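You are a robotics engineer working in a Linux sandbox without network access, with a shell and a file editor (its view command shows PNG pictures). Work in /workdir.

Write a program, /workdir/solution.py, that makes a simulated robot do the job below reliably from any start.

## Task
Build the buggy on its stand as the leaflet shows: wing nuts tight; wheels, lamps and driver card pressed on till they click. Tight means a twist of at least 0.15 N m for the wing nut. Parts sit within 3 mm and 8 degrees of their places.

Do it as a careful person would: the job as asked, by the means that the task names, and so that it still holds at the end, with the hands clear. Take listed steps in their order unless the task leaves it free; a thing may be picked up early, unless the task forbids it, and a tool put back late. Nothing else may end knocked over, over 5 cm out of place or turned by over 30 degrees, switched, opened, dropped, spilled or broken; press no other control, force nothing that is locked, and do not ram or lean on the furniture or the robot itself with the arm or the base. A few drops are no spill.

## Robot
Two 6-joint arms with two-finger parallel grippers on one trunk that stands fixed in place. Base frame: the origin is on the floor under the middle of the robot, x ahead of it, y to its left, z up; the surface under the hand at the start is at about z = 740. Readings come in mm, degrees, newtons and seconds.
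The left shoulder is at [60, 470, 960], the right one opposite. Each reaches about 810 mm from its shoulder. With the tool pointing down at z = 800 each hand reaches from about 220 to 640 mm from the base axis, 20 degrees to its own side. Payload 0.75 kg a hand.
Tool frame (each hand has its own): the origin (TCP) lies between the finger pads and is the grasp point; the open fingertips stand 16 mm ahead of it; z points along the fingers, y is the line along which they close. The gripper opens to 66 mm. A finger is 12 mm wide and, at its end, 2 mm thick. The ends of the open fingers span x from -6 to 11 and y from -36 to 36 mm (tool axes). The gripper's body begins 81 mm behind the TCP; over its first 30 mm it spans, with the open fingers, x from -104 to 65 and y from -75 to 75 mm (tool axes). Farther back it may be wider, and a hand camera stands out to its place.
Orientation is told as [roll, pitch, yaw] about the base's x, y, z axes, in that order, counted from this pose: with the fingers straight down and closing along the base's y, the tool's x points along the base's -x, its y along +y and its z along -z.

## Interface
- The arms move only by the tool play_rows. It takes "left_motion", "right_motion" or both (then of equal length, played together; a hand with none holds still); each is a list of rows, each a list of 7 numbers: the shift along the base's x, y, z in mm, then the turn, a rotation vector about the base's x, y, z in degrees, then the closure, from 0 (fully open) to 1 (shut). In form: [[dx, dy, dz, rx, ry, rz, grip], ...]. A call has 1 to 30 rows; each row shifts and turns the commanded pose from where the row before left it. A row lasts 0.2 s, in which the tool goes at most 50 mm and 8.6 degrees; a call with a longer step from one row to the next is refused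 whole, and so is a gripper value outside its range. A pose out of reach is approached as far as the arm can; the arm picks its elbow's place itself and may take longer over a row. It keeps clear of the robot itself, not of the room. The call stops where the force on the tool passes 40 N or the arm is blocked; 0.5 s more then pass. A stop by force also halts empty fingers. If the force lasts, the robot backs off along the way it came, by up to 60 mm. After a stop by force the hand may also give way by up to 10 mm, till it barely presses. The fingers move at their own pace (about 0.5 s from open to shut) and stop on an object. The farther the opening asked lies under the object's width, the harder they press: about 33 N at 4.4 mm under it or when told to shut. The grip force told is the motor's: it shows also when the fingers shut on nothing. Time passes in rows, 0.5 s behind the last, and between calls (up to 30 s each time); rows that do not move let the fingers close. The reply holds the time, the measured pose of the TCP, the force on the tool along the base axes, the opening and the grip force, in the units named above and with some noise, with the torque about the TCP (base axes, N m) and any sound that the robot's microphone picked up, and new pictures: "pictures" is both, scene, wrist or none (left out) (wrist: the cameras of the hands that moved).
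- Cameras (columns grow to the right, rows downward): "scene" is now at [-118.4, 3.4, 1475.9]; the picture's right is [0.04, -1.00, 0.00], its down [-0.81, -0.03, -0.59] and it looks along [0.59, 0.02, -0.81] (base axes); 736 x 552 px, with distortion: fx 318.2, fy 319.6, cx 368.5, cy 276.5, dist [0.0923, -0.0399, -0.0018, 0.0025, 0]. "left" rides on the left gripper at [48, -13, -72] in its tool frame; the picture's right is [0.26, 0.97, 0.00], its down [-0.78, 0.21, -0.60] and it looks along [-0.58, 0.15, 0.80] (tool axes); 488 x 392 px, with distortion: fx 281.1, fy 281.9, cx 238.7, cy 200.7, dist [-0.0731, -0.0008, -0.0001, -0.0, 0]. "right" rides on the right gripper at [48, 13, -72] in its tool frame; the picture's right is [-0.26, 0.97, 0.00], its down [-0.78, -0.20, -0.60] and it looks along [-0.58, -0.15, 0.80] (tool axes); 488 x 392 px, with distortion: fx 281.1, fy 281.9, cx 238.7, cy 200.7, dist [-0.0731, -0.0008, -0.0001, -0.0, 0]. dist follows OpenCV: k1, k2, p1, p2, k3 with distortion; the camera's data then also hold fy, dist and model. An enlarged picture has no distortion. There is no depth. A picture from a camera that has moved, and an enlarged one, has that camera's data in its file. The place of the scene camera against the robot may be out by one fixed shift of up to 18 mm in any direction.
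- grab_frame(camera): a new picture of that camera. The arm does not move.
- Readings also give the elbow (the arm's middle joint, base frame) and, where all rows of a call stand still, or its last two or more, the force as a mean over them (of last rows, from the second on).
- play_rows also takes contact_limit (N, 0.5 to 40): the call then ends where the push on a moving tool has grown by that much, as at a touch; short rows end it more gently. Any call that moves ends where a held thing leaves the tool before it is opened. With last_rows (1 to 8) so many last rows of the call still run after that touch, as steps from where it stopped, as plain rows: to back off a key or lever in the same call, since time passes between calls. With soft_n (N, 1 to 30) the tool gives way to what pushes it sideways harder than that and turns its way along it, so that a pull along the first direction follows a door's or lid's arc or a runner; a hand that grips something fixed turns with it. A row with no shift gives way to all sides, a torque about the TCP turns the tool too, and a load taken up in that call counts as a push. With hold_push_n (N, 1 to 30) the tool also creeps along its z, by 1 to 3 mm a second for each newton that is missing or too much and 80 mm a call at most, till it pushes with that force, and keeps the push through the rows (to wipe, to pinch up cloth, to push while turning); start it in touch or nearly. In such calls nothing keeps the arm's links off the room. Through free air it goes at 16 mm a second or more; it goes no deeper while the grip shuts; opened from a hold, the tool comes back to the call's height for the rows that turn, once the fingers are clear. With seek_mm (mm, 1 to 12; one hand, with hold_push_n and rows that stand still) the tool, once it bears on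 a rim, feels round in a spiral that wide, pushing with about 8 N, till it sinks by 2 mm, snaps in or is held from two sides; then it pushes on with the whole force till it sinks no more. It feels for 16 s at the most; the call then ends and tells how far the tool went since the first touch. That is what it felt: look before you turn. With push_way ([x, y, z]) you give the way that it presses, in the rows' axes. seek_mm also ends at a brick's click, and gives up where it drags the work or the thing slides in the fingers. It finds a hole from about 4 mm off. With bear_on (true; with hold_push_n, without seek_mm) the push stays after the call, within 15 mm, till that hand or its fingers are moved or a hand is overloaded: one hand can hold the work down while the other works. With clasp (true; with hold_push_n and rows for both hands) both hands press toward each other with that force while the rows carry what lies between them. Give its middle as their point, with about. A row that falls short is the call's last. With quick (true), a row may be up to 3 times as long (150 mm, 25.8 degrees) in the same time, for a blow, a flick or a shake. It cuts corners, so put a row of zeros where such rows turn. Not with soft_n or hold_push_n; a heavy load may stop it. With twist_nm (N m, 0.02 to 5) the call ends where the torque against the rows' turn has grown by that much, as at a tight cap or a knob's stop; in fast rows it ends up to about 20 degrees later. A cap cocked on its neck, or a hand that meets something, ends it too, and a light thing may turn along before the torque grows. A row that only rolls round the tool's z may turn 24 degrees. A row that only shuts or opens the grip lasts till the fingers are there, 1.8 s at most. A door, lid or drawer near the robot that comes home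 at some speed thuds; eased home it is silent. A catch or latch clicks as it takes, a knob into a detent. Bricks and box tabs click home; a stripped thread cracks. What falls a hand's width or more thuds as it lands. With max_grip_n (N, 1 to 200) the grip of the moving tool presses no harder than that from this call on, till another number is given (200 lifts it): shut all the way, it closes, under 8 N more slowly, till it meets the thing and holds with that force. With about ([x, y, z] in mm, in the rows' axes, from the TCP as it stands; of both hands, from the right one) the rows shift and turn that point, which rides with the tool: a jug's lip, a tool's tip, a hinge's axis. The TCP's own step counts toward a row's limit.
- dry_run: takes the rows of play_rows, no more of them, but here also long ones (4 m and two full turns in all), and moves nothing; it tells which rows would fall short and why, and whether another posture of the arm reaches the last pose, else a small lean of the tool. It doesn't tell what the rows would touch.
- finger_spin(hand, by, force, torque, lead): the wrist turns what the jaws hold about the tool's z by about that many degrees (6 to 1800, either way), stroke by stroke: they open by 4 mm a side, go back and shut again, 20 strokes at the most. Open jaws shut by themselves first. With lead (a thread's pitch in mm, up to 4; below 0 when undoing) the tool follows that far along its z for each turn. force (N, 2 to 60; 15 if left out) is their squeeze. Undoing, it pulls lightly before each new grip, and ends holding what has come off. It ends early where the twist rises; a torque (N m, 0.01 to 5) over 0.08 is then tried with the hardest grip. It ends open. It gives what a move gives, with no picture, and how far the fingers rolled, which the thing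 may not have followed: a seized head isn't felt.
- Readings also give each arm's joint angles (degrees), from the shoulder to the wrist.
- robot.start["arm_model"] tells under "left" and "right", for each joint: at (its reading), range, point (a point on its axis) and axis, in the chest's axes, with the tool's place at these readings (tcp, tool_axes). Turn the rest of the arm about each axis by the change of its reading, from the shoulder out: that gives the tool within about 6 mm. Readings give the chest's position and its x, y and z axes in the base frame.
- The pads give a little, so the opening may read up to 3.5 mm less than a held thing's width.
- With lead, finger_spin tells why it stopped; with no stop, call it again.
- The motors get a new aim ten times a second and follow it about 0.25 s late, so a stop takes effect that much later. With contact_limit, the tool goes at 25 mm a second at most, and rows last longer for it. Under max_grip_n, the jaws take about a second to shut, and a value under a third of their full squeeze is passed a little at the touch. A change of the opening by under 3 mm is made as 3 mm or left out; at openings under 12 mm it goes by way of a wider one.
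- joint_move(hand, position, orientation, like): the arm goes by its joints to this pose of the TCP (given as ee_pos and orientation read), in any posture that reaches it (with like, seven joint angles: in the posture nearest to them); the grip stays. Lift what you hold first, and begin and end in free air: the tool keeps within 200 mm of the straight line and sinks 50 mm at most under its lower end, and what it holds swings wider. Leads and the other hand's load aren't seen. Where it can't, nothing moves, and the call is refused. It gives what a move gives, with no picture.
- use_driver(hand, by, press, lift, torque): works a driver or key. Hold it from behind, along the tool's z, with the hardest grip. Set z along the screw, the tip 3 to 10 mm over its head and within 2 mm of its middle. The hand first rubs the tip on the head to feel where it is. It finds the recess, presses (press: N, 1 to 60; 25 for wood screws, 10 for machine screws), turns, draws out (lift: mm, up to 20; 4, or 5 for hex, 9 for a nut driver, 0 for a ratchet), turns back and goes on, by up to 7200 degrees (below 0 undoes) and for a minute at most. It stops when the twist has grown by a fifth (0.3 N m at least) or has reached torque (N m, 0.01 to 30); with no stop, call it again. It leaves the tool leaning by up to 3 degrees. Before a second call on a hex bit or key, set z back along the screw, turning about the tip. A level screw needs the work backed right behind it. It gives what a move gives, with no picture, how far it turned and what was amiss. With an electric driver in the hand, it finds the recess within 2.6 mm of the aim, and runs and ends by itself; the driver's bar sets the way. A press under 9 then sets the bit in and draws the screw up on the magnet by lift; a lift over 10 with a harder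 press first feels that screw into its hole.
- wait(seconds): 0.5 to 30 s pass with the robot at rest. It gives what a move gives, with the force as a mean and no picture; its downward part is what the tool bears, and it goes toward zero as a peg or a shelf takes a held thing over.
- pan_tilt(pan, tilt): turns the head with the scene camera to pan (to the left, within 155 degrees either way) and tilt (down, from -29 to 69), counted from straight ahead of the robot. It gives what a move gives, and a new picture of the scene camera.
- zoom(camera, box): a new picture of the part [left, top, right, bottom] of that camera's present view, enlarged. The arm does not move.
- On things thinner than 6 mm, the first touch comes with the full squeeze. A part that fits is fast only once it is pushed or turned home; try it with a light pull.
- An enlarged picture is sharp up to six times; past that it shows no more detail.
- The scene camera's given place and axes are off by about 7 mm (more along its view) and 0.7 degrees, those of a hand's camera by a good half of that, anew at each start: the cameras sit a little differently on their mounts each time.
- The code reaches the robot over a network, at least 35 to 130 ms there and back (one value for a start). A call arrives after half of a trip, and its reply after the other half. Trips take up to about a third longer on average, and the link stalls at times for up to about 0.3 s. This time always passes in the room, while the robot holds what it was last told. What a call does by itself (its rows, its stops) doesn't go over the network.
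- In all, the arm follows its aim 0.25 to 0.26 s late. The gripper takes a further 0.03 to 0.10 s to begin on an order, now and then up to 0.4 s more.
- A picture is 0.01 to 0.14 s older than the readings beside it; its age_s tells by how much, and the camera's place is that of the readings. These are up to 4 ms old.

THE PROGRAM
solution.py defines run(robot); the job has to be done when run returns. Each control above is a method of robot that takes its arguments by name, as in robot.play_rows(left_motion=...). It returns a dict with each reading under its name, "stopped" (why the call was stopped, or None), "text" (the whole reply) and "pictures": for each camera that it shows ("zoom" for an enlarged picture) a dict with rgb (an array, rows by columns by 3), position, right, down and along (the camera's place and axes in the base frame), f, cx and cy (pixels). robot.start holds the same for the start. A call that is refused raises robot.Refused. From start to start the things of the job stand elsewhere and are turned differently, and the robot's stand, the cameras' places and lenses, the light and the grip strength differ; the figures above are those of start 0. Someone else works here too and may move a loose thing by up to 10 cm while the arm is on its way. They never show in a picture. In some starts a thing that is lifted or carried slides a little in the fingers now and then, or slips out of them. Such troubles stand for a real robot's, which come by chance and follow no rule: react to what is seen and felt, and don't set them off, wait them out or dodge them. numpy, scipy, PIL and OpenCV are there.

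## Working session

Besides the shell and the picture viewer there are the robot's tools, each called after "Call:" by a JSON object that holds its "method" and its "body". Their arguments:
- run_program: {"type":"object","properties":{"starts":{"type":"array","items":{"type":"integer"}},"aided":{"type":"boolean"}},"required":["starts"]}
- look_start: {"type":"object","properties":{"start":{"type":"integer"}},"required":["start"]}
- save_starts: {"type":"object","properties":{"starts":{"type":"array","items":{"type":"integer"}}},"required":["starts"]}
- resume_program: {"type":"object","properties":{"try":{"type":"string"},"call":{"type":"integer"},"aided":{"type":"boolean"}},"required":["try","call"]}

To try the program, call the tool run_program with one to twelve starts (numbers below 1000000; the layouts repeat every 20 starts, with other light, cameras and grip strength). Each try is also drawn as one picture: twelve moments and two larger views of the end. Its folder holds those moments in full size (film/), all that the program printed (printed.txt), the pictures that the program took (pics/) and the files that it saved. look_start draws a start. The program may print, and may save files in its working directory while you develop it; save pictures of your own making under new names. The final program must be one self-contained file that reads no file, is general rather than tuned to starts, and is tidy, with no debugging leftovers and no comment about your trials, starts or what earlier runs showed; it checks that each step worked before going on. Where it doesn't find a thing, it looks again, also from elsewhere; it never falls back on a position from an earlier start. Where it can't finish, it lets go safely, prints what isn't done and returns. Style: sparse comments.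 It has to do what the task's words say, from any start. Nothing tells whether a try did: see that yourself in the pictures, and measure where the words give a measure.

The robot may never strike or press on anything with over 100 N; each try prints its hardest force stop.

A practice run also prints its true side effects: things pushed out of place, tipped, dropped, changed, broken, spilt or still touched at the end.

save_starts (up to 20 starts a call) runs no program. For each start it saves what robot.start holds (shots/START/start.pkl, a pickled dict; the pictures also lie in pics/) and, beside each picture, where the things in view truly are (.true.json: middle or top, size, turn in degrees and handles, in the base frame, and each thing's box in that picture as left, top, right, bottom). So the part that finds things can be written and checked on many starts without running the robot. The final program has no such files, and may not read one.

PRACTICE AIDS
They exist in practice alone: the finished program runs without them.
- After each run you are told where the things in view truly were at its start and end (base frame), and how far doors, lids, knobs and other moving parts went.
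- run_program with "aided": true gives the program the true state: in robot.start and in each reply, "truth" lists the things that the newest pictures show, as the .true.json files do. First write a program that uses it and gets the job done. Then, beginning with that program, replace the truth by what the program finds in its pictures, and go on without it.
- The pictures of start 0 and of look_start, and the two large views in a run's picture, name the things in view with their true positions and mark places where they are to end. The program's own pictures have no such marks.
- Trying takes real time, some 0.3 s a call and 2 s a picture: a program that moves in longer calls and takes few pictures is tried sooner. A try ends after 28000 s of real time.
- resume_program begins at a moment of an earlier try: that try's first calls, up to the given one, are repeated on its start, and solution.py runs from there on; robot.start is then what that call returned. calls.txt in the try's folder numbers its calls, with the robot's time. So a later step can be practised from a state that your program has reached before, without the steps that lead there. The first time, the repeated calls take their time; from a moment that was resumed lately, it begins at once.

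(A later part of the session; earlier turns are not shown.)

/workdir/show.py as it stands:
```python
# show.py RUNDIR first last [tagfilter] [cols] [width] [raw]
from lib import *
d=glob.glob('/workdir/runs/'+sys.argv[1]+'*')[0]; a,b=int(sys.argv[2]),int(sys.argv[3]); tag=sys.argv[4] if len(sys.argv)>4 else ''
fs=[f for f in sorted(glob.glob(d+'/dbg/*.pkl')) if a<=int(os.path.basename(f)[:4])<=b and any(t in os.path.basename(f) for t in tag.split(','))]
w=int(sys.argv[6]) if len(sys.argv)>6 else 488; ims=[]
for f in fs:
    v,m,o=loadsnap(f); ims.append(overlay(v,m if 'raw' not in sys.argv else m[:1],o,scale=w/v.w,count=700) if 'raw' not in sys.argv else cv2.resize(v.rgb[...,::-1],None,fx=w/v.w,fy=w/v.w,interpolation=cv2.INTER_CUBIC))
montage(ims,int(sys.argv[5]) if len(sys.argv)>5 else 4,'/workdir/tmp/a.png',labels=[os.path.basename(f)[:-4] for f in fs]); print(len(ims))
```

Call:
{"method": "run_program", "body": {"starts": [58,24,28,22]}}

```text
start 58: the program ran to its end; ended at 501 s after 260 calls; force stops 1, the hardest at 40 N; side effects: none; picture: runs/037_start58/film.png
truly, at the start (base frame, mm): yellow drive motor middle [455.0, 332.0, 760.0], turned 0.0 degrees; yellow drive motor middle [585.0, 332.0, 760.0], turned 180.0 degrees; yellow drive motor middle [455.0, -132.0, 760.0], turned 0.0 degrees; yellow drive motor middle [585.0, -132.0, 760.0], turned -180.0 degrees; teal clamp bar middle [507.0, 440.0, 760.0], turned -90.0 degrees; teal clamp bar middle [559.0, 440.0, 760.0], turned -90.0 degrees; grey bumper middle [331.0, 424.0, 746.0], turned 89.0 degrees; block battery middle [568.0, -256.0, 773.0], turned 92.0 degrees; flag mast middle [630.0, -253.0, 801.0], turned -90.0 degrees; red wheel middle [413.0, 234.0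, 775.0], turned 0.0 degrees; red wheel middle [503.0, 234.0, 775.0], turned -180.0 degrees; red wheel middle [413.0, -34.0, 775.0], turned 0.0 degrees; red wheel middle [503.0, -34.0, 775.0], turned 180.0 degrees; wing nut middle [424.0, 458.0, 755.0], turned 39.0 degrees; amber lamp middle [378.0, 72.0, 756.0], turned 167.0 degrees; wing nut middle [449.0, 386.0, 755.0], turned -69.0 degrees
truly, at the end (base frame, mm): yellow drive motor middle [437.0, 342.0, 760.0], turned 5.0 degrees; yellow drive motor middle [567.0, 352.0, 760.0], turned -175.0 degrees; yellow drive motor middle [478.0, -120.0, 760.0], turned 5.0 degrees; yellow drive motor middle [609.0, -108.0, 760.0], turned -175.0 degrees; teal clamp bar middle [480.0, 454.0, 760.0], turned -86.0 degrees; teal clamp bar middle [532.0, 458.0, 760.0], turned -86.0 degrees; grey bumper middle [440.0, 110.0, 776.0], turned 94.0 degrees; block battery middle [549.0, 119.0, 794.0], turned 94.0 degrees; flag mast middle [641.0, 125.0, 822.0], turned 7.0 degrees; red wheel middle [405.0, 241.0, 775.0], turned 5.0 degrees; red wheel middle [492.0, 248.0, 775.0], turned -175.0 degrees; red wheel middle [425.0, -26.0, 775.0], turned 5.0 degrees; red wheel middle [515.0, -18.0, 775.0], turned -175.0 degrees; wing nut middle [393.0, 467.0, 755.0], turned 44.0 degrees; amber lamp middle [379.0, 77.0, 756.0], turned 172.0 degrees; wing nut middle [427.0, 396.0, 755.0], turned -65.0 degrees
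trouble: not all parts are found
trouble: the right arm was stopped: stopped in row 3 (right hand): the force on the tool passed its limit at 40 N (the readings are from after the stop); the commanded pose is now the measured one
trouble: the driver card slipped out of the fingers
trouble: the driver card was not caught
trouble: the driver card slipped out of the fingers
given up: ['driver card'] sim 501 real 932

start 24: the program ran to its end; ended at 317 s after 216 calls; force stops 0; side effects: bg mast is still touched; bg mast does not stay where it was left; picture: runs/037_start24/film.png
truly, at the start (base frame, mm): yellow drive motor middle [405.0, 232.0, 760.0], turned 0.0 degrees; yellow drive motor middle [535.0, 232.0, 760.0], turned 180.0 degrees; yellow drive motor middle [405.0, -232.0, 760.0], turned 0.0 degrees; yellow drive motor middle [535.0, -232.0, 760.0], turned -180.0 degrees; teal clamp bar middle [457.0, 340.0, 760.0], turned -90.0 degrees; teal clamp bar middle [509.0, 340.0, 760.0], turned -90.0 degrees; grey bumper middle [336.0, 327.0, 755.0], turned 84.0 degrees; block battery middle [473.0, -274.0, 773.0], turned 70.0 degrees; flag mast middle [580.0, -353.0, 801.0], turned -90.0 degrees; red wheel middle [363.0, 134.0, 775.0], turned 0.0 degrees; red wheel middle [453.0, 134.0, 775.0], turned -180.0 degrees; red wheel middle [363.0, -134.0, 775.0], turned 0.0 degrees; red wheel middle [453.0, -134.0, 775.0], turned 180.0 degrees; wing nut middle [416.0, 388.0, 755.0], turned 143.0 degrees; amber lamp middle [300.0, -330.0, 756.0], turned 96.0 degrees; wing nut middle [566.0, 320.0, 755.0], turned -8.0 degrees
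truly, at the end (base frame, mm): yellow drive motor middle [399.0, 228.0, 760.0], turned 4.0 degrees; yellow drive motor middle [528.0, 236.0, 760.0], turned -176.0 degrees; yellow drive motor middle [431.0, -236.0, 760.0], turned 4.0 degrees; yellow drive motor middle [561.0, -227.0, 760.0], turned -176.0 degrees; teal clamp bar middle [444.0, 339.0, 760.0], turned -87.0 degrees; teal clamp bar middle [495.0, 342.0, 760.0], turned -87.0 degrees; grey bumper middle [397.0, -2.0, 776.0], turned 93.0 degrees; block battery middle [506.0, 2.0, 794.0], turned 92.0 degrees; flag mast middle [354.0, -483.0, 1004.0], turned 94.0 degrees; red wheel middle [361.0, 128.0, 775.0], turned 4.0 degrees; red wheel middle [451.0, 133.0, 775.0], turned -176.0 degrees; red wheel middle [379.0, -140.0, 775.0], turned 4.0 degrees; red wheel middle [469.0, -134.0, 775.0], turned -176.0 degrees; wing nut middle [400.0, 384.0, 755.0], turned 146.0 degrees; amber lamp middle [360.0, -305.0, 756.0], turned 34.0 degrees; wing nut middle [553.0, 327.0, 755.0], turned -5.0 degrees
given up: [] sim 317 real 655

start 28: the program ran to its end; ended at 280 s after 192 calls; force stops 0; side effects: none; picture: runs/037_start28/film.png
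truly, at the start (base frame, mm): yellow drive motor middle [455.0, 232.0, 760.0], turned 0.0 degrees; yellow drive motor middle [585.0, 232.0, 760.0], turned 180.0 degrees; yellow drive motor middle [455.0, -232.0, 760.0], turned 0.0 degrees; yellow drive motor middle [585.0, -232.0, 760.0], turned -180.0 degrees; teal clamp bar middle [507.0, 340.0, 760.0], turned -90.0 degrees; teal clamp bar middle [559.0, 340.0, 760.0], turned -90.0 degrees; grey bumper middle [359.0, 269.0, 755.0], turned -12.0 degrees; block battery middle [532.0, -303.0, 773.0], turned 60.0 degrees; flag mast middle [630.0, -353.0, 801.0], turned -90.0 degrees; red wheel middle [413.0, 134.0, 775.0], turned 0.0 degrees; red wheel middle [503.0, 134.0, 775.0], turned -180.0 degrees; red wheel middle [413.0, -134.0, 775.0], turned 0.0 degrees; red wheel middle [503.0, -134.0, 775.0], turned 180.0 degrees; wing nut middle [466.0, 367.0, 755.0], turned -76.0 degrees; amber lamp middle [386.0, -271.0, 756.0], turned -52.0 degrees; wing nut middle [426.0, 334.0, 755.0], turned 175.0 degrees
truly, at the end (base frame, mm): yellow drive motor middle [453.0, 222.0, 760.0], turned 2.0 degrees; yellow drive motor middle [582.0, 227.0, 760.0], turned -178.0 degrees; yellow drive motor middle [474.0, -242.0, 760.0], turned 3.0 degrees; yellow drive motor middle [604.0, -236.0, 760.0], turned -177.0 degrees; teal clamp bar middle [501.0, 332.0, 760.0], turned -89.0 degrees; teal clamp bar middle [552.0, 333.0, 760.0], turned -89.0 degrees; grey bumper middle [445.0, -10.0, 776.0], turned -87.0 degrees; block battery middle [554.0, -5.0, 794.0], turned 93.0 degrees; flag mast middle [644.0, -3.0, 822.0], turned -6.0 degrees; red wheel middle [413.0, 122.0, 775.0], turned 2.0 degrees; red wheel middle [506.0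, 126.0, 775.0], turned -178.0 degrees; red wheel middle [425.0, -146.0, 775.0], turned 2.0 degrees; red wheel middle [515.0, -141.0, 775.0], turned -178.0 degrees; wing nut middle [462.0, 358.0, 755.0], turned -75.0 degrees; amber lamp middle [404.0, -284.0, 756.0], turned -51.0 degrees; wing nut middle [420.0, 322.0, 755.0], turned 178.0 degrees
given up: [] sim 280 real 600

start 22: the program ran to its end; ended at 320 s after 206 calls; force stops 0; side effects: none; picture: runs/037_start22/film.png
truly, at the start (base frame, mm): yellow drive motor middle [405.0, 382.0, 760.0], turned 0.0 degrees; yellow drive motor middle [535.0, 382.0, 760.0], turned 180.0 degrees; yellow drive motor middle [405.0, -82.0, 760.0], turned 0.0 degrees; yellow drive motor middle [535.0, -82.0, 760.0], turned -180.0 degrees; teal clamp bar middle [457.0, 490.0, 760.0], turned -90.0 degrees; teal clamp bar middle [509.0, 490.0, 760.0], turned -90.0 degrees; grey bumper middle [532.0, 563.0, 755.0], turned 169.0 degrees; block battery middle [372.0, -243.0, 773.0], turned -16.0 degrees; flag mast middle [580.0, -203.0, 801.0], turned -90.0 degrees; red wheel middle [363.0, 284.0, 775.0], turned 0.0 degrees; red wheel middle [453.0, 284.0, 775.0], turned -180.0 degrees; red wheel middle [363.0, 16.0, 775.0], turned 0.0 degrees; red wheel middle [453.0, 16.0, 775.0], turned 180.0 degrees; wing nut middle [349.0, 529.0, 755.0], turned 32.0 degrees; amber lamp middle [314.0, 92.0, 756.0], turned -125.0 degrees; wing nut middle [539.0, 429.0, 755.0], turned 113.0 degrees
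truly, at the end (base frame, mm): yellow drive motor middle [397.0, 380.0, 760.0], turned 4.0 degrees; yellow drive motor middle [527.0, 390.0, 760.0], turned -175.0 degrees; yellow drive motor middle [434.0, -82.0, 760.0], turned 4.0 degrees; yellow drive motor middle [564.0, -72.0, 760.0], turned -175.0 degrees; teal clamp bar middle [441.0, 492.0, 760.0], turned -86.0 degrees; teal clamp bar middle [492.0, 496.0, 760.0], turned -86.0 degrees; grey bumper middle [400.0, 148.0, 776.0], turned 94.0 degrees; block battery middle [509.0, 156.0, 794.0], turned -85.0 degrees; flag mast middle [600.0, 164.0, 822.0], turned 4.0 degrees; red wheel middle [366.0, 280.0, 775.0], turned 4.0 degrees; red wheel middle [456.0, 286.0, 775.0], turned -176.0 degrees; red wheel middle [386.0, 13.0, 775.0], turned 4.0 degrees; red wheel middle [476.0, 20.0, 775.0], turned -176.0 degrees; wing nut middle [331.0, 524.0, 755.0], turned 36.0 degrees; amber lamp middle [328.0, 85.0, 756.0], turned -121.0 degrees; wing nut middle [524.0, 437.0, 755.0], turned 117.0 degrees
given up: [] sim 320 real 631
```

```bash
cd /workdir; grep -E "DONE|TROUBLE|ENTERED|BUG|GIVEN|SLID|STOP| leg |survey|sweep" runs/037_start58/log.txt | sed "s/np.float64//g; s/[(),']//g" | cut -c1-210; echo; tail -62 runs/037_start24/log.txt | grep -vE " (look|key) " | cut -c1-170
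```

```text
8 9s survey [motor 0.82 _ 0.82 motor 0.82 _ 0.81 motor 0.8 motor 0.78 _ 0.47 wheel 0.77 wheel 0.76 wheel 0.74 wheel 0.73 clamp bar 0.76 clamp bar 0.75 _ 0.52 _ 0.44 driver card 0.53 lamp 0.89 lamp 0.89 _ 0.44 f
24 58s sweep [-143.2 -161.5 0.0] [_ 0.48]
26 62s sweep [-174.2 -374.3 0.0] [_ 0.47]
28 65s sweep [65.3 -428.5 0.0] [_ 0.46]
30 68s sweep [111.8 -204.2 0.0] []
32 72s sweep [-2.1 -323.3 0.0] [_ 0.55 _ 0.49]
34 76s sweep [103.8 -21.8 0.0] []
37 85s sweep [-160.0 146.1 0.0] [_ 0.43 _ 0.42]
39 89s sweep [-168.8 398.5 0.0] [_ 0.44]
41 93s sweep [65.8 434.2 0.0] [_ 0.45]
43 96s sweep [114.0 229.3 0.0] [_ 0.43]
45 100s sweep [-10.6 294.4 0.0] [_ 0.45]
47 104s sweep [131.1 41.3 0.0] [_ 0.44 _ 0.43]
47 104s TROUBLE not all parts are found
52 110s survey [motor 0.83 _ 0.83 motor 0.83 _ 0.82 motor 0.79 motor 0.77 wheel 0.77 wheel 0.76 wheel 0.75 wheel 0.73 clamp bar 0.77 _ 0.75 clamp bar 0.75 _ 0.43 driver card 0.51 _ 0.47 lamp 0.9 lamp 0.88 flag 
62 146s sweep [-150.7 -130.5 0.0] []
64 150s sweep [-157.1 -386.4 0.0] [battery 0.56 _ 0.42]
66 154s sweep [64.7 -448.1 0.0] [_ 0.44 _ 0.42 _ 0.42]
68 157s sweep [109.5 -233.6 0.0] [battery 0.71 _ 0.71 _ 0.45 _ 0.44]
68 157s leg bumper left 2.14 True lean 0.04 open 23.00 [0.0 0.0 1.0]
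99 205s BOARD SLID [-100.9 5.0 0.2 0.0 0.0 0.0]
104 210s BOARD SLID [1.1 3.0 -0.7 0.0 0.0 2.1]
104 210s survey [motor 0.85 _ 0.84 motor 0.81 motor 0.8 motor 0.79 wheel 0.77 wheel 0.77 wheel 0.71 wheel 0.69 _ 0.59 clamp bar 0.77 clamp bar 0.75 _ 0.6 _ 0.44 driver card 0.52 lamp 0.89 lamp 0.89 flag mast 0.
111 232s CHECKPOINT DONE near real 401
111 232s leg bumper left 0.00 True lean 0.05 open 34.00 [0.0 0.0 1.0]
130 255s ENTERED bumper 0
133 257s CHECKPOINT DONE bumper took 26 real 453
136 279s leg driver card right 31.88 False lean 45.82 open 35 [0.0 0.0 1.0]
138 296s STOP stopped in row 3 right hand: the force on the tool passed its limit at 40 N the readings are from after the stop; the commanded pose is now the measured one
140 297s TROUBLE the right arm was stopped: stopped in row 3 right hand: the force on the tool passed its limit at 40 N the readings are from after the stop; the commanded pose is now the measured one
145 303s survey [motor 0.85 motor 0.82 motor 0.8 motor 0.8 wheel 0.77 wheel 0.76 wheel 0.71 wheel 0.69 clamp bar 0.78 clamp bar 0.75 _ 0.58 _ 0.45 driver card 0.52 lamp 0.89 lamp 0.89 flag mast 0.76 _ 0.58 _ 0.
145 303s leg driver card right 31.88 False lean 45.82 open 35 [0.1 -0.4 0.9]
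153 331s STOP stopped in row 5 right hand: the held thing left the tool; the commanded pose is now the measured one
155 332s TROUBLE the driver card slipped out of the fingers
161 339s survey [motor 0.85 _ 0.83 motor 0.81 motor 0.79 motor 0.79 wheel 0.78 wheel 0.76 wheel 0.71 wheel 0.7 clamp bar 0.78 clamp bar 0.75 _ 0.59 _ 0.44 driver card 0.59 lamp 0.89 lamp 0.89 flag mast 0.74 _ 0
161 339s leg driver card right 15.43 False lean 35.34 open 46 [0.0 0.0 1.0]
170 362s TROUBLE the driver card was not caught
176 368s survey [motor 0.84 motor 0.81 motor 0.8 motor 0.79 wheel 0.78 wheel 0.76 _ 0.75 wheel 0.72 _ 0.72 wheel 0.7 clamp bar 0.77 clamp bar 0.75 _ 0.6 _ 0.44 driver card 0.62 lamp 0.89 lamp 0.89 flag mast 0.7
176 368s leg driver card right 23.78 False lean 38.61 open 46 [0.0 0.0 1.0]
186 400s STOP stopped in row 6 right hand: the held thing left the tool; the commanded pose is now the measured one
188 402s TROUBLE the driver card slipped out of the fingers
188 402s GIVEN UP driver card
188 402s CHECKPOINT DONE driver card took 144 real 722
188 402s leg battery right 3.57 True lean 45.10 open 33.40 [0.0 0.0 1.0]
210 425s ENTERED battery 2
213 428s CHECKPOINT DONE battery took 26 real 779
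213 428s leg flag mast right 4.11 True lean 59.62 open 24 [0.0 0.0 1.0]
236 460s ENTERED flag mast 1
239 463s CHECKPOINT DONE flag mast took 35 real 849
253 492s BOARD SLID [101.2 -11.6 -0.3 0.0 0.0 0.0]
258 498s BOARD SLID [-1.8 19.8 0.8 -0.1 -0.1 2.7]

168 256s load [0.4 0.0 -0.5 0.4 -0.0 -0.3] 0.74 203.43 0.61
168 256s chassis [0.6 0.6 -0.0 0.0 -0.0 -0.3] 0.63 388.21
168 256s    seen aside [0.2 0.2 0.0] h [-9.8 -9.9] turn [0.2 -0.3 -0.2] F [-5.9 -10.8 4.3]
168 256s ENTERED battery 4
168 256s CHECKPOINT entered real 491
170 259s CHECKPOINT in battery real 495
171 259s chassis [0.6 0.7 -0.1 0.0 -0.0 -0.3] 0.61 549.53
171 259s PLACED battery [0.2 -0.1 1.0 -0.1 0.2 -0.9] out 1.05 0.82 167.32
171 259s CHECKPOINT DONE battery took 37 real 497
171 259s leg flag mast right 1.14 True lean 38.34 open 24 [0.0 0.0 1.0]
173 264s part flag mast [-0.9 1.8 0.2 0.7 0.9 0.6] 0.79 104.29 0
173 264s part flag mast [-1.0 1.9 0.2 0.8 1.0 0.7] 0.80 104.29 0.03
175 267s part flag mast [0.0 -0.2 -0.1 -0.4 0.0 -0.0] 0.78 136.27 0
178 269s pinch off [-0.1 0.6 -0.1 -0.2 0.0 0.2]
179 270s width 6.60 8
181 272s load [1.1 -0.4 -1.1 0.6 0.1 0.8] 0.73 110.49 1.62
183 276s load [-0.1 0.1 0.2 0.2 0.1 -0.4] 0.49 108.87 0.27
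183 276s load [-0.5 0.1 0.6 -0.0 -0.2 -0.7] 0.48 106.79 0.85
183 276s chassis [1.0 0.8 0.1 -0.0 -0.1 -0.3] 0.59 35.45
183 276s    seen aside [-2.5 -0.1 0.0] h [20.6] turn [-0.2 -0.2 0.5] F [-8.5 -10.7 0.9]
184 277s    glide aside [2.9 -2.4 0.0] h [6.1] turn [0.3 -0.4 -0.0] F [-3.8 -4.9 2.1]
185 277s load [-0.1 0.1 0.2 0.3 0.1 -0.4] 0.50 108.38 0.28
185 277s load [-0.5 0.1 0.7 0.1 -0.2 -0.7] 0.51 106.56 0.95
185 277s chassis [1.1 0.2 -0.1 -0.0 -0.0 0.1] 0.71 20.75
185 277s    seen aside [2.9 -2.2 0.0] h [6.1] turn [0.3 -0.4 -0.5] F [-3.8 -4.9 2.1]
186 278s    creep aside [1.1 -1.7 0.0] h [1.6] turn [0.1 -0.3 -0.6] F [-4.7 -7.5 3.0]
187 279s    stroke aside [-0.8 0.2 0.0] h [-2.1] turn [0.2 -0.3 -0.5] F [-4.8 -8.9 2.3]
188 279s load [-0.2 0.1 0.2 0.3 0.0 -0.4] 0.50 111.58 0.29
188 279s load [-0.4 0.1 0.5 0.1 -0.2 -0.6] 0.49 110.55 0.72
188 279s chassis [1.0 0.4 0.0 -0.0 -0.0 -0.1] 0.77 19.13
188 279s    seen aside [-0.7 0.7 0.0] h [-2.4] turn [0.2 -0.3 -0.3] F [-4.8 -8.9 2.3]
190 281s load [-0.2 0.1 0.2 0.2 0.0 -0.3] 0.51 112.10 0.28
190 281s load [-0.8 0.1 1.0 -0.1 -0.5 -0.7] 0.51 109.48 1.31
190 281s chassis [0.9 0.4 0.1 -0.0 -0.1 0.0] 0.84 18.00
190 281s    seen aside [-0.1 0.8 0.0] h [-14.9] turn [-0.0 -0.3 -0.0] F [0.6 1.3 6.4]
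190 281s ENTERED flag mast 0
190 281s CHECKPOINT entered real 546
192 283s CHECKPOINT in flag mast real 551
193 283s chassis [0.7 0.5 -0.3 -0.0 -0.1 -0.0] 0.61 371.37
193 283s PLACED flag mast [-0.0 0.1 1.5 0.2 -0.5 0.2] out 1.65 0.59 96.51
193 283s PLACED flag mast [0.1 0.2 2.7 0.5 -0.7 0.2] out 3.03 0.56 96.00
193 283s PLACED flag mast [0.1 0.3 3.7 0.7 -0.8 0.3] out 3.98 0.57 96.23
193 283s PLACED flag mast [0.3 0.4 4.7 0.9 -1.0 0.2] out 5.09 0.54 100.95
193 283s PLACED flag mast [0.4 0.5 6.3 1.3 -1.3 0.1] out 6.83 0.54 101.66
193 283s CHECKPOINT DONE flag mast took 24 real 553
193 283s thumb right 3.41 [-97.0 0.0 8.0] lean 25.00
205 298s thumb off [-4.4 12.8 15.5 1.7 -0.8 0.8]
206 303s slid [54.9 10.1 -0.5 0.1 0.4 3.0] w 6.60 F [-16.6 -8.5 12.8]
207 305s slid [92.6 -9.2 -0.8 0.1 -0.2 3.1] w 6.40 F [-10.5 0.7 8.3]
209 307s BOARD SLID [92.6 -5.1 1.3 0.0 0.0 0.0]
```

View /workdir/runs/037_start24/film.png

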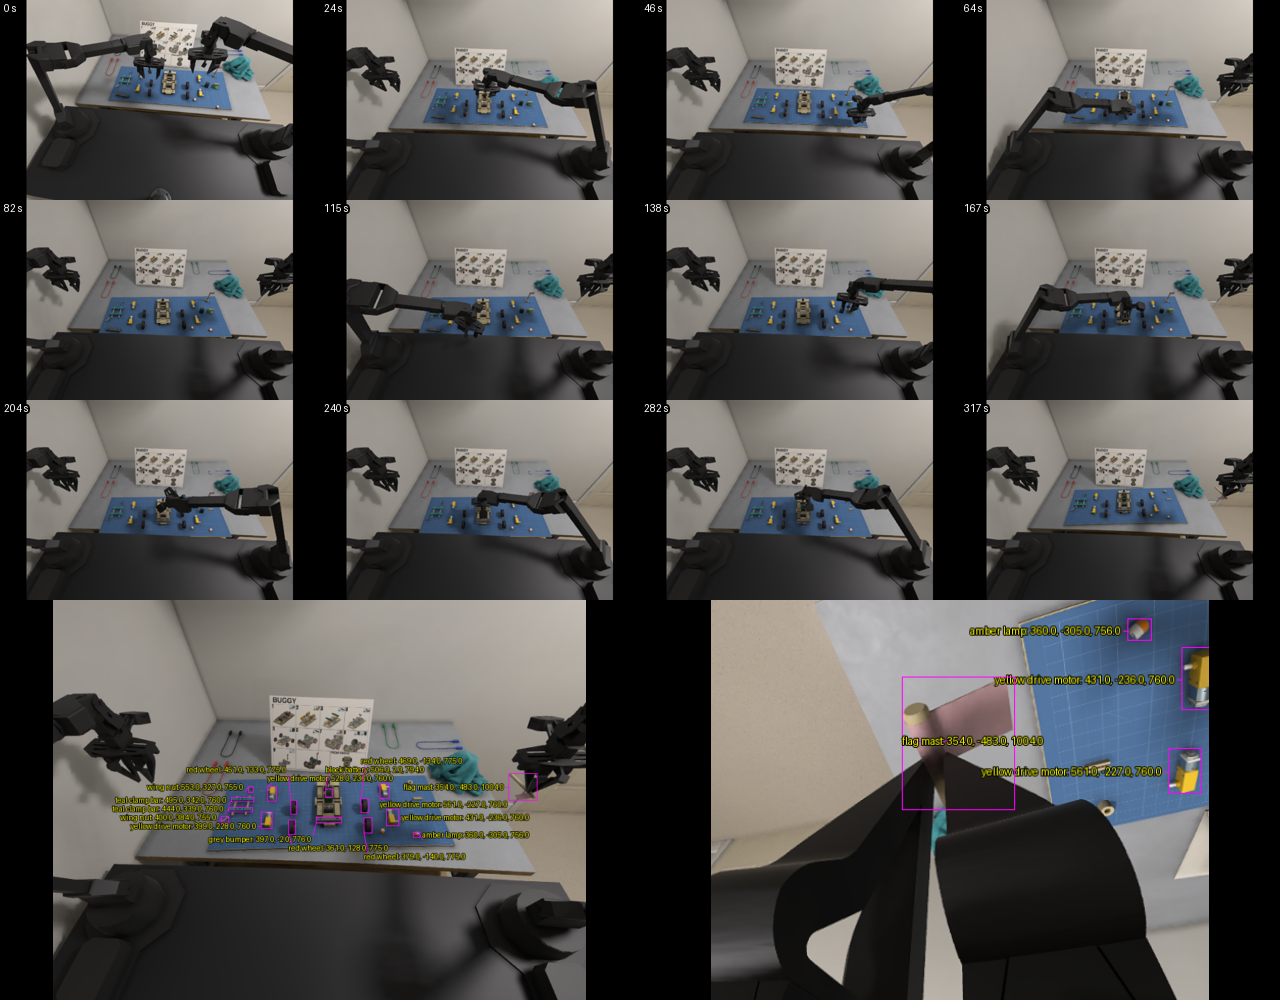

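```bash
cd /workdir; awk '$1>=104 && $1<=190' runs/037_start58/log.txt | grep -vE " (look|key|PLACED|chassis|survey) " | awk '$1<112 || $1>=133' | cut -c1-150; ./r show.py 037_start58 105 190 part,held 5 380; sed -n 134,141p runs/037_start58/calls.txt | cut -c1-250
```

```text
104 210s BOARD SLID [1.1 3.0 -0.7 0.0 0.0 2.1]
111 232s CHECKPOINT DONE near real 401
111 232s leg bumper left 0.00 True lean 0.05 open 34.00 [0.0 0.0 1.0]
133 257s CHECKPOINT DONE bumper took 26 real 453
136 279s part driver card [8.6 -0.9 -0.7 1.8 3.0 0.1] 0.70 134.67 0
136 279s part driver card [8.6 -0.9 -0.9 2.1 3.8 0.1] 0.71 135.44 0.03
136 279s leg driver card right 31.88 False lean 45.82 open 35 [0.0 0.0 1.0]
138 296s STOP stopped in row 3 (right hand): the force on the tool passed its limit at 40 N (the readings are from after the stop); the commanded pose
140 297s TROUBLE the right arm was stopped: stopped in row 3 (right hand): the force on the tool passed its limit at 40 N (the readings are from after
145 303s leg driver card right 31.88 False lean 45.82 open 35 [0.1 -0.4 0.9]
147 324s part driver card [-0.4 0.2 0.1 -0.1 -0.6 -0.4] 0.92 168.59 0
149 326s part driver card [0.1 0.1 0.1 -0.0 0.1 0.3] 0.88 158.30 0
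151 328s pinch off [0.5 -0.6 0.6 -0.2 -0.2 0.4]
152 328s width 28.80 30
153 331s STOP stopped in row 5 (right hand): the held thing left the tool; the commanded pose is now the measured one
155 332s TROUBLE the driver card slipped out of the fingers
161 339s leg driver card right 15.43 False lean 35.34 open 46 [0.0 0.0 1.0]
163 355s part driver card [4.2 -1.0 1.1 -2.7 -3.0 1.5] 0.73 197.36 0
163 355s part driver card [3.9 -0.4 3.3 -8.7 -3.5 1.3] 0.74 226.48 0.03
165 357s part driver card [0.1 0.1 -0.9 3.3 -5.4 0.9] 0.72 244.17 0
167 359s pinch off [0.3 -0.3 0.4 -0.1 -0.4 0.0]
168 360s width 24.50 30
170 362s TROUBLE the driver card was not caught
176 368s leg driver card right 23.78 False lean 38.61 open 46 [0.0 0.0 1.0]
178 390s part driver card [-0.6 0.7 0.7 -1.9 -0.5 -0.9] 0.79 164.03 0
178 390s part driver card [-0.6 0.8 1.0 -2.5 -0.9 -0.9] 0.79 171.36 0.03
180 392s part driver card [0.0 0.1 0.2 -0.5 -0.2 0.1] 0.82 206.94 0
182 394s pinch off [0.1 -0.8 0.0 0.2 -0.1 -0.0]
183 395s width 28.50 30
185 397s load [0.8 -0.3 1.2 3.0 2.5 0.4] 0.80 219.72 1.91
186 400s STOP stopped in row 6 (right hand): the held thing left the tool; the commanded pose is now the measured one
186 400s SOUND ['thud']
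188 402s TROUBLE the driver card slipped out of the fingers
188 402s GIVEN UP driver card
188 402s CHECKPOINT DONE driver card took 144 real 722
188 402s leg battery right 3.57 True lean 45.10 open 33.40 [0.0 0.0 1.0]
190 404s part battery [3.0 2.6 0.0 -0.0 0.2 -3.7] 0.80 166.02 0
12
134 276.1 s play_rows
135 279.4 s play_rows
136 279.5 s zoom
137 294.5 s play_rows
138 295.7 s play_rows
139 296.5 s joint_move
140 297.3 s joint_move
141 301.9 s play_rows
```

View /workdir/tmp/a.png

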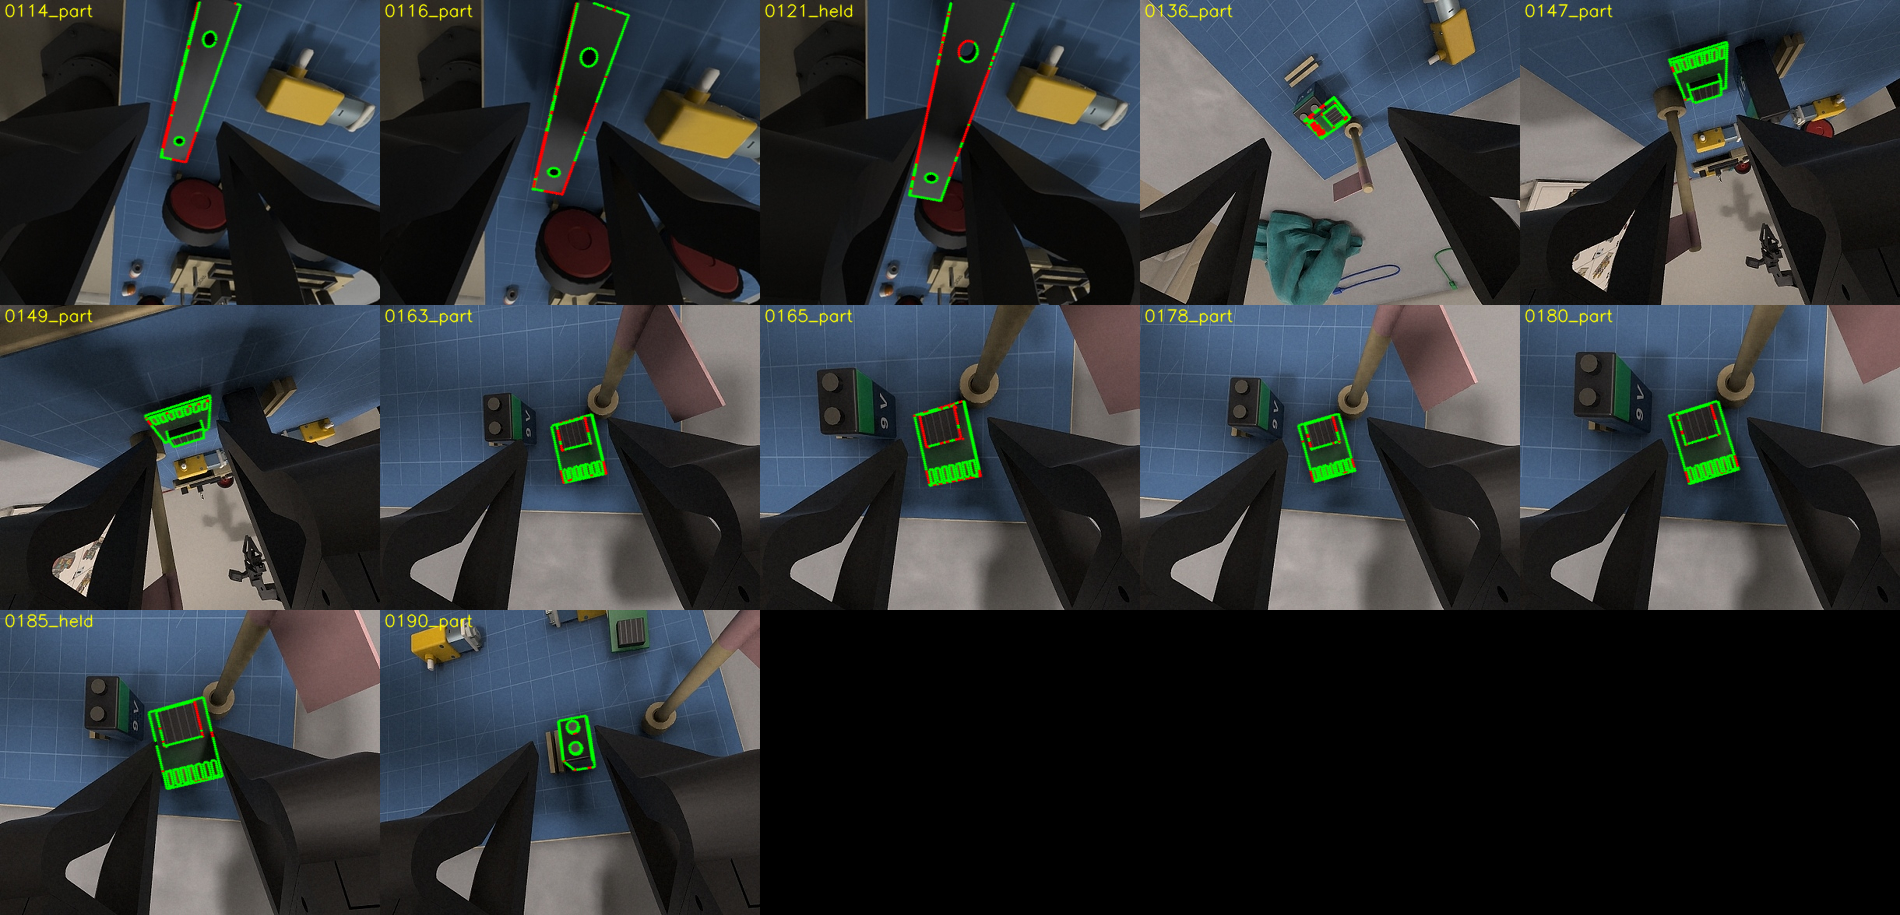

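```bash
cd /workdir && ls && wc -l src/* && cat build.py
```

```text
__pycache__
build.py
cfg.json
crop.py
dev.py
dev0.py
dev1.py
dev2.py
e1.py
e10.py
e11.py
e2.py
e3.py
e4.py
e5.py
e6.py
e7.py
e8.py
e9.py
e_a.py
e_b.py
e_c.py
e_d.py
e_e.py
ed.py
est.py
kin.py
lib.py
pics
plot.py
pmodel.py
r
runs
shots
show.py
solution.py
src
start0
t1.py
t10.py
t11.py
t12.py
t13.py
t14.py
t15.py
t16.py
t17.py
t18.py
t19.py
t2.py
t20.py
t21.py
t22.py
t23.py
t23f.py
t24.py
t25.py
t26.py
t27.py
t28.py
t29.py
t3.py
t30.py
t31.py
t32.py
t33.py
t34.py
t35.py
t36.py
t37.py
t38.py
t39.py
t4.py
t40.py
t41.py
t42.py
t43.py
t44.py
t45.py
t46.py
t47.py
t48.py
t49.py
t5.py
t50.py
t51.py
t52.py
t53.py
t54.py
t55.py
t56.py
t57.py
t58.py
t59.py
t6.py
t60.py
t61.py
t62.py
t63.py
t64.py
t65.py
t66.py
t67.py
t68.py
t69.py
t7.py
t8.py
t9.py
t_ed.py
tmp
tools_m.py
    77 src/10_math.py
   121 src/20_solids.py
   205 src/30_vision.py
   188 src/40_models.py
   116 src/45_hand.py
   270 src/50_find.py
   232 src/60_plan.py
   366 src/70_arm.py
   165 src/75_cell.py
   185 src/80_skills.py
   256 src/81_fit.py
   138 src/82_screw.py
   102 src/83_board.py
   118 src/90_main.py
  2539 total
import glob,sys,json,re
final='final' in sys.argv
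cfg={}
for a in sys.argv[1:]:
    if '=' in a:
        k,v=a.split('=',1); cfg[k]=int(v) if v.lstrip('-').isdigit() else v
json.dump(cfg,open('/workdir/cfg.json','w'))
src='\n\n'.join(open(f).read() for f in sorted(glob.glob('/workdir/src/*.py')))
if final:
    src=''.join(l for l in src.splitlines(True) if not l.rstrip().endswith('#dev'))
    assert 'dev.' not in src
else:
    src="import sys; sys.path.insert(0,'/workdir'); import dev\n"+src
    if 'exp' in cfg: src+='\n'+open('/workdir/'+cfg['exp']).read()
open('/workdir/solution.py','w').write(src); compile(src,'solution.py','exec'); print('built',cfg,len(src.splitlines()))
```

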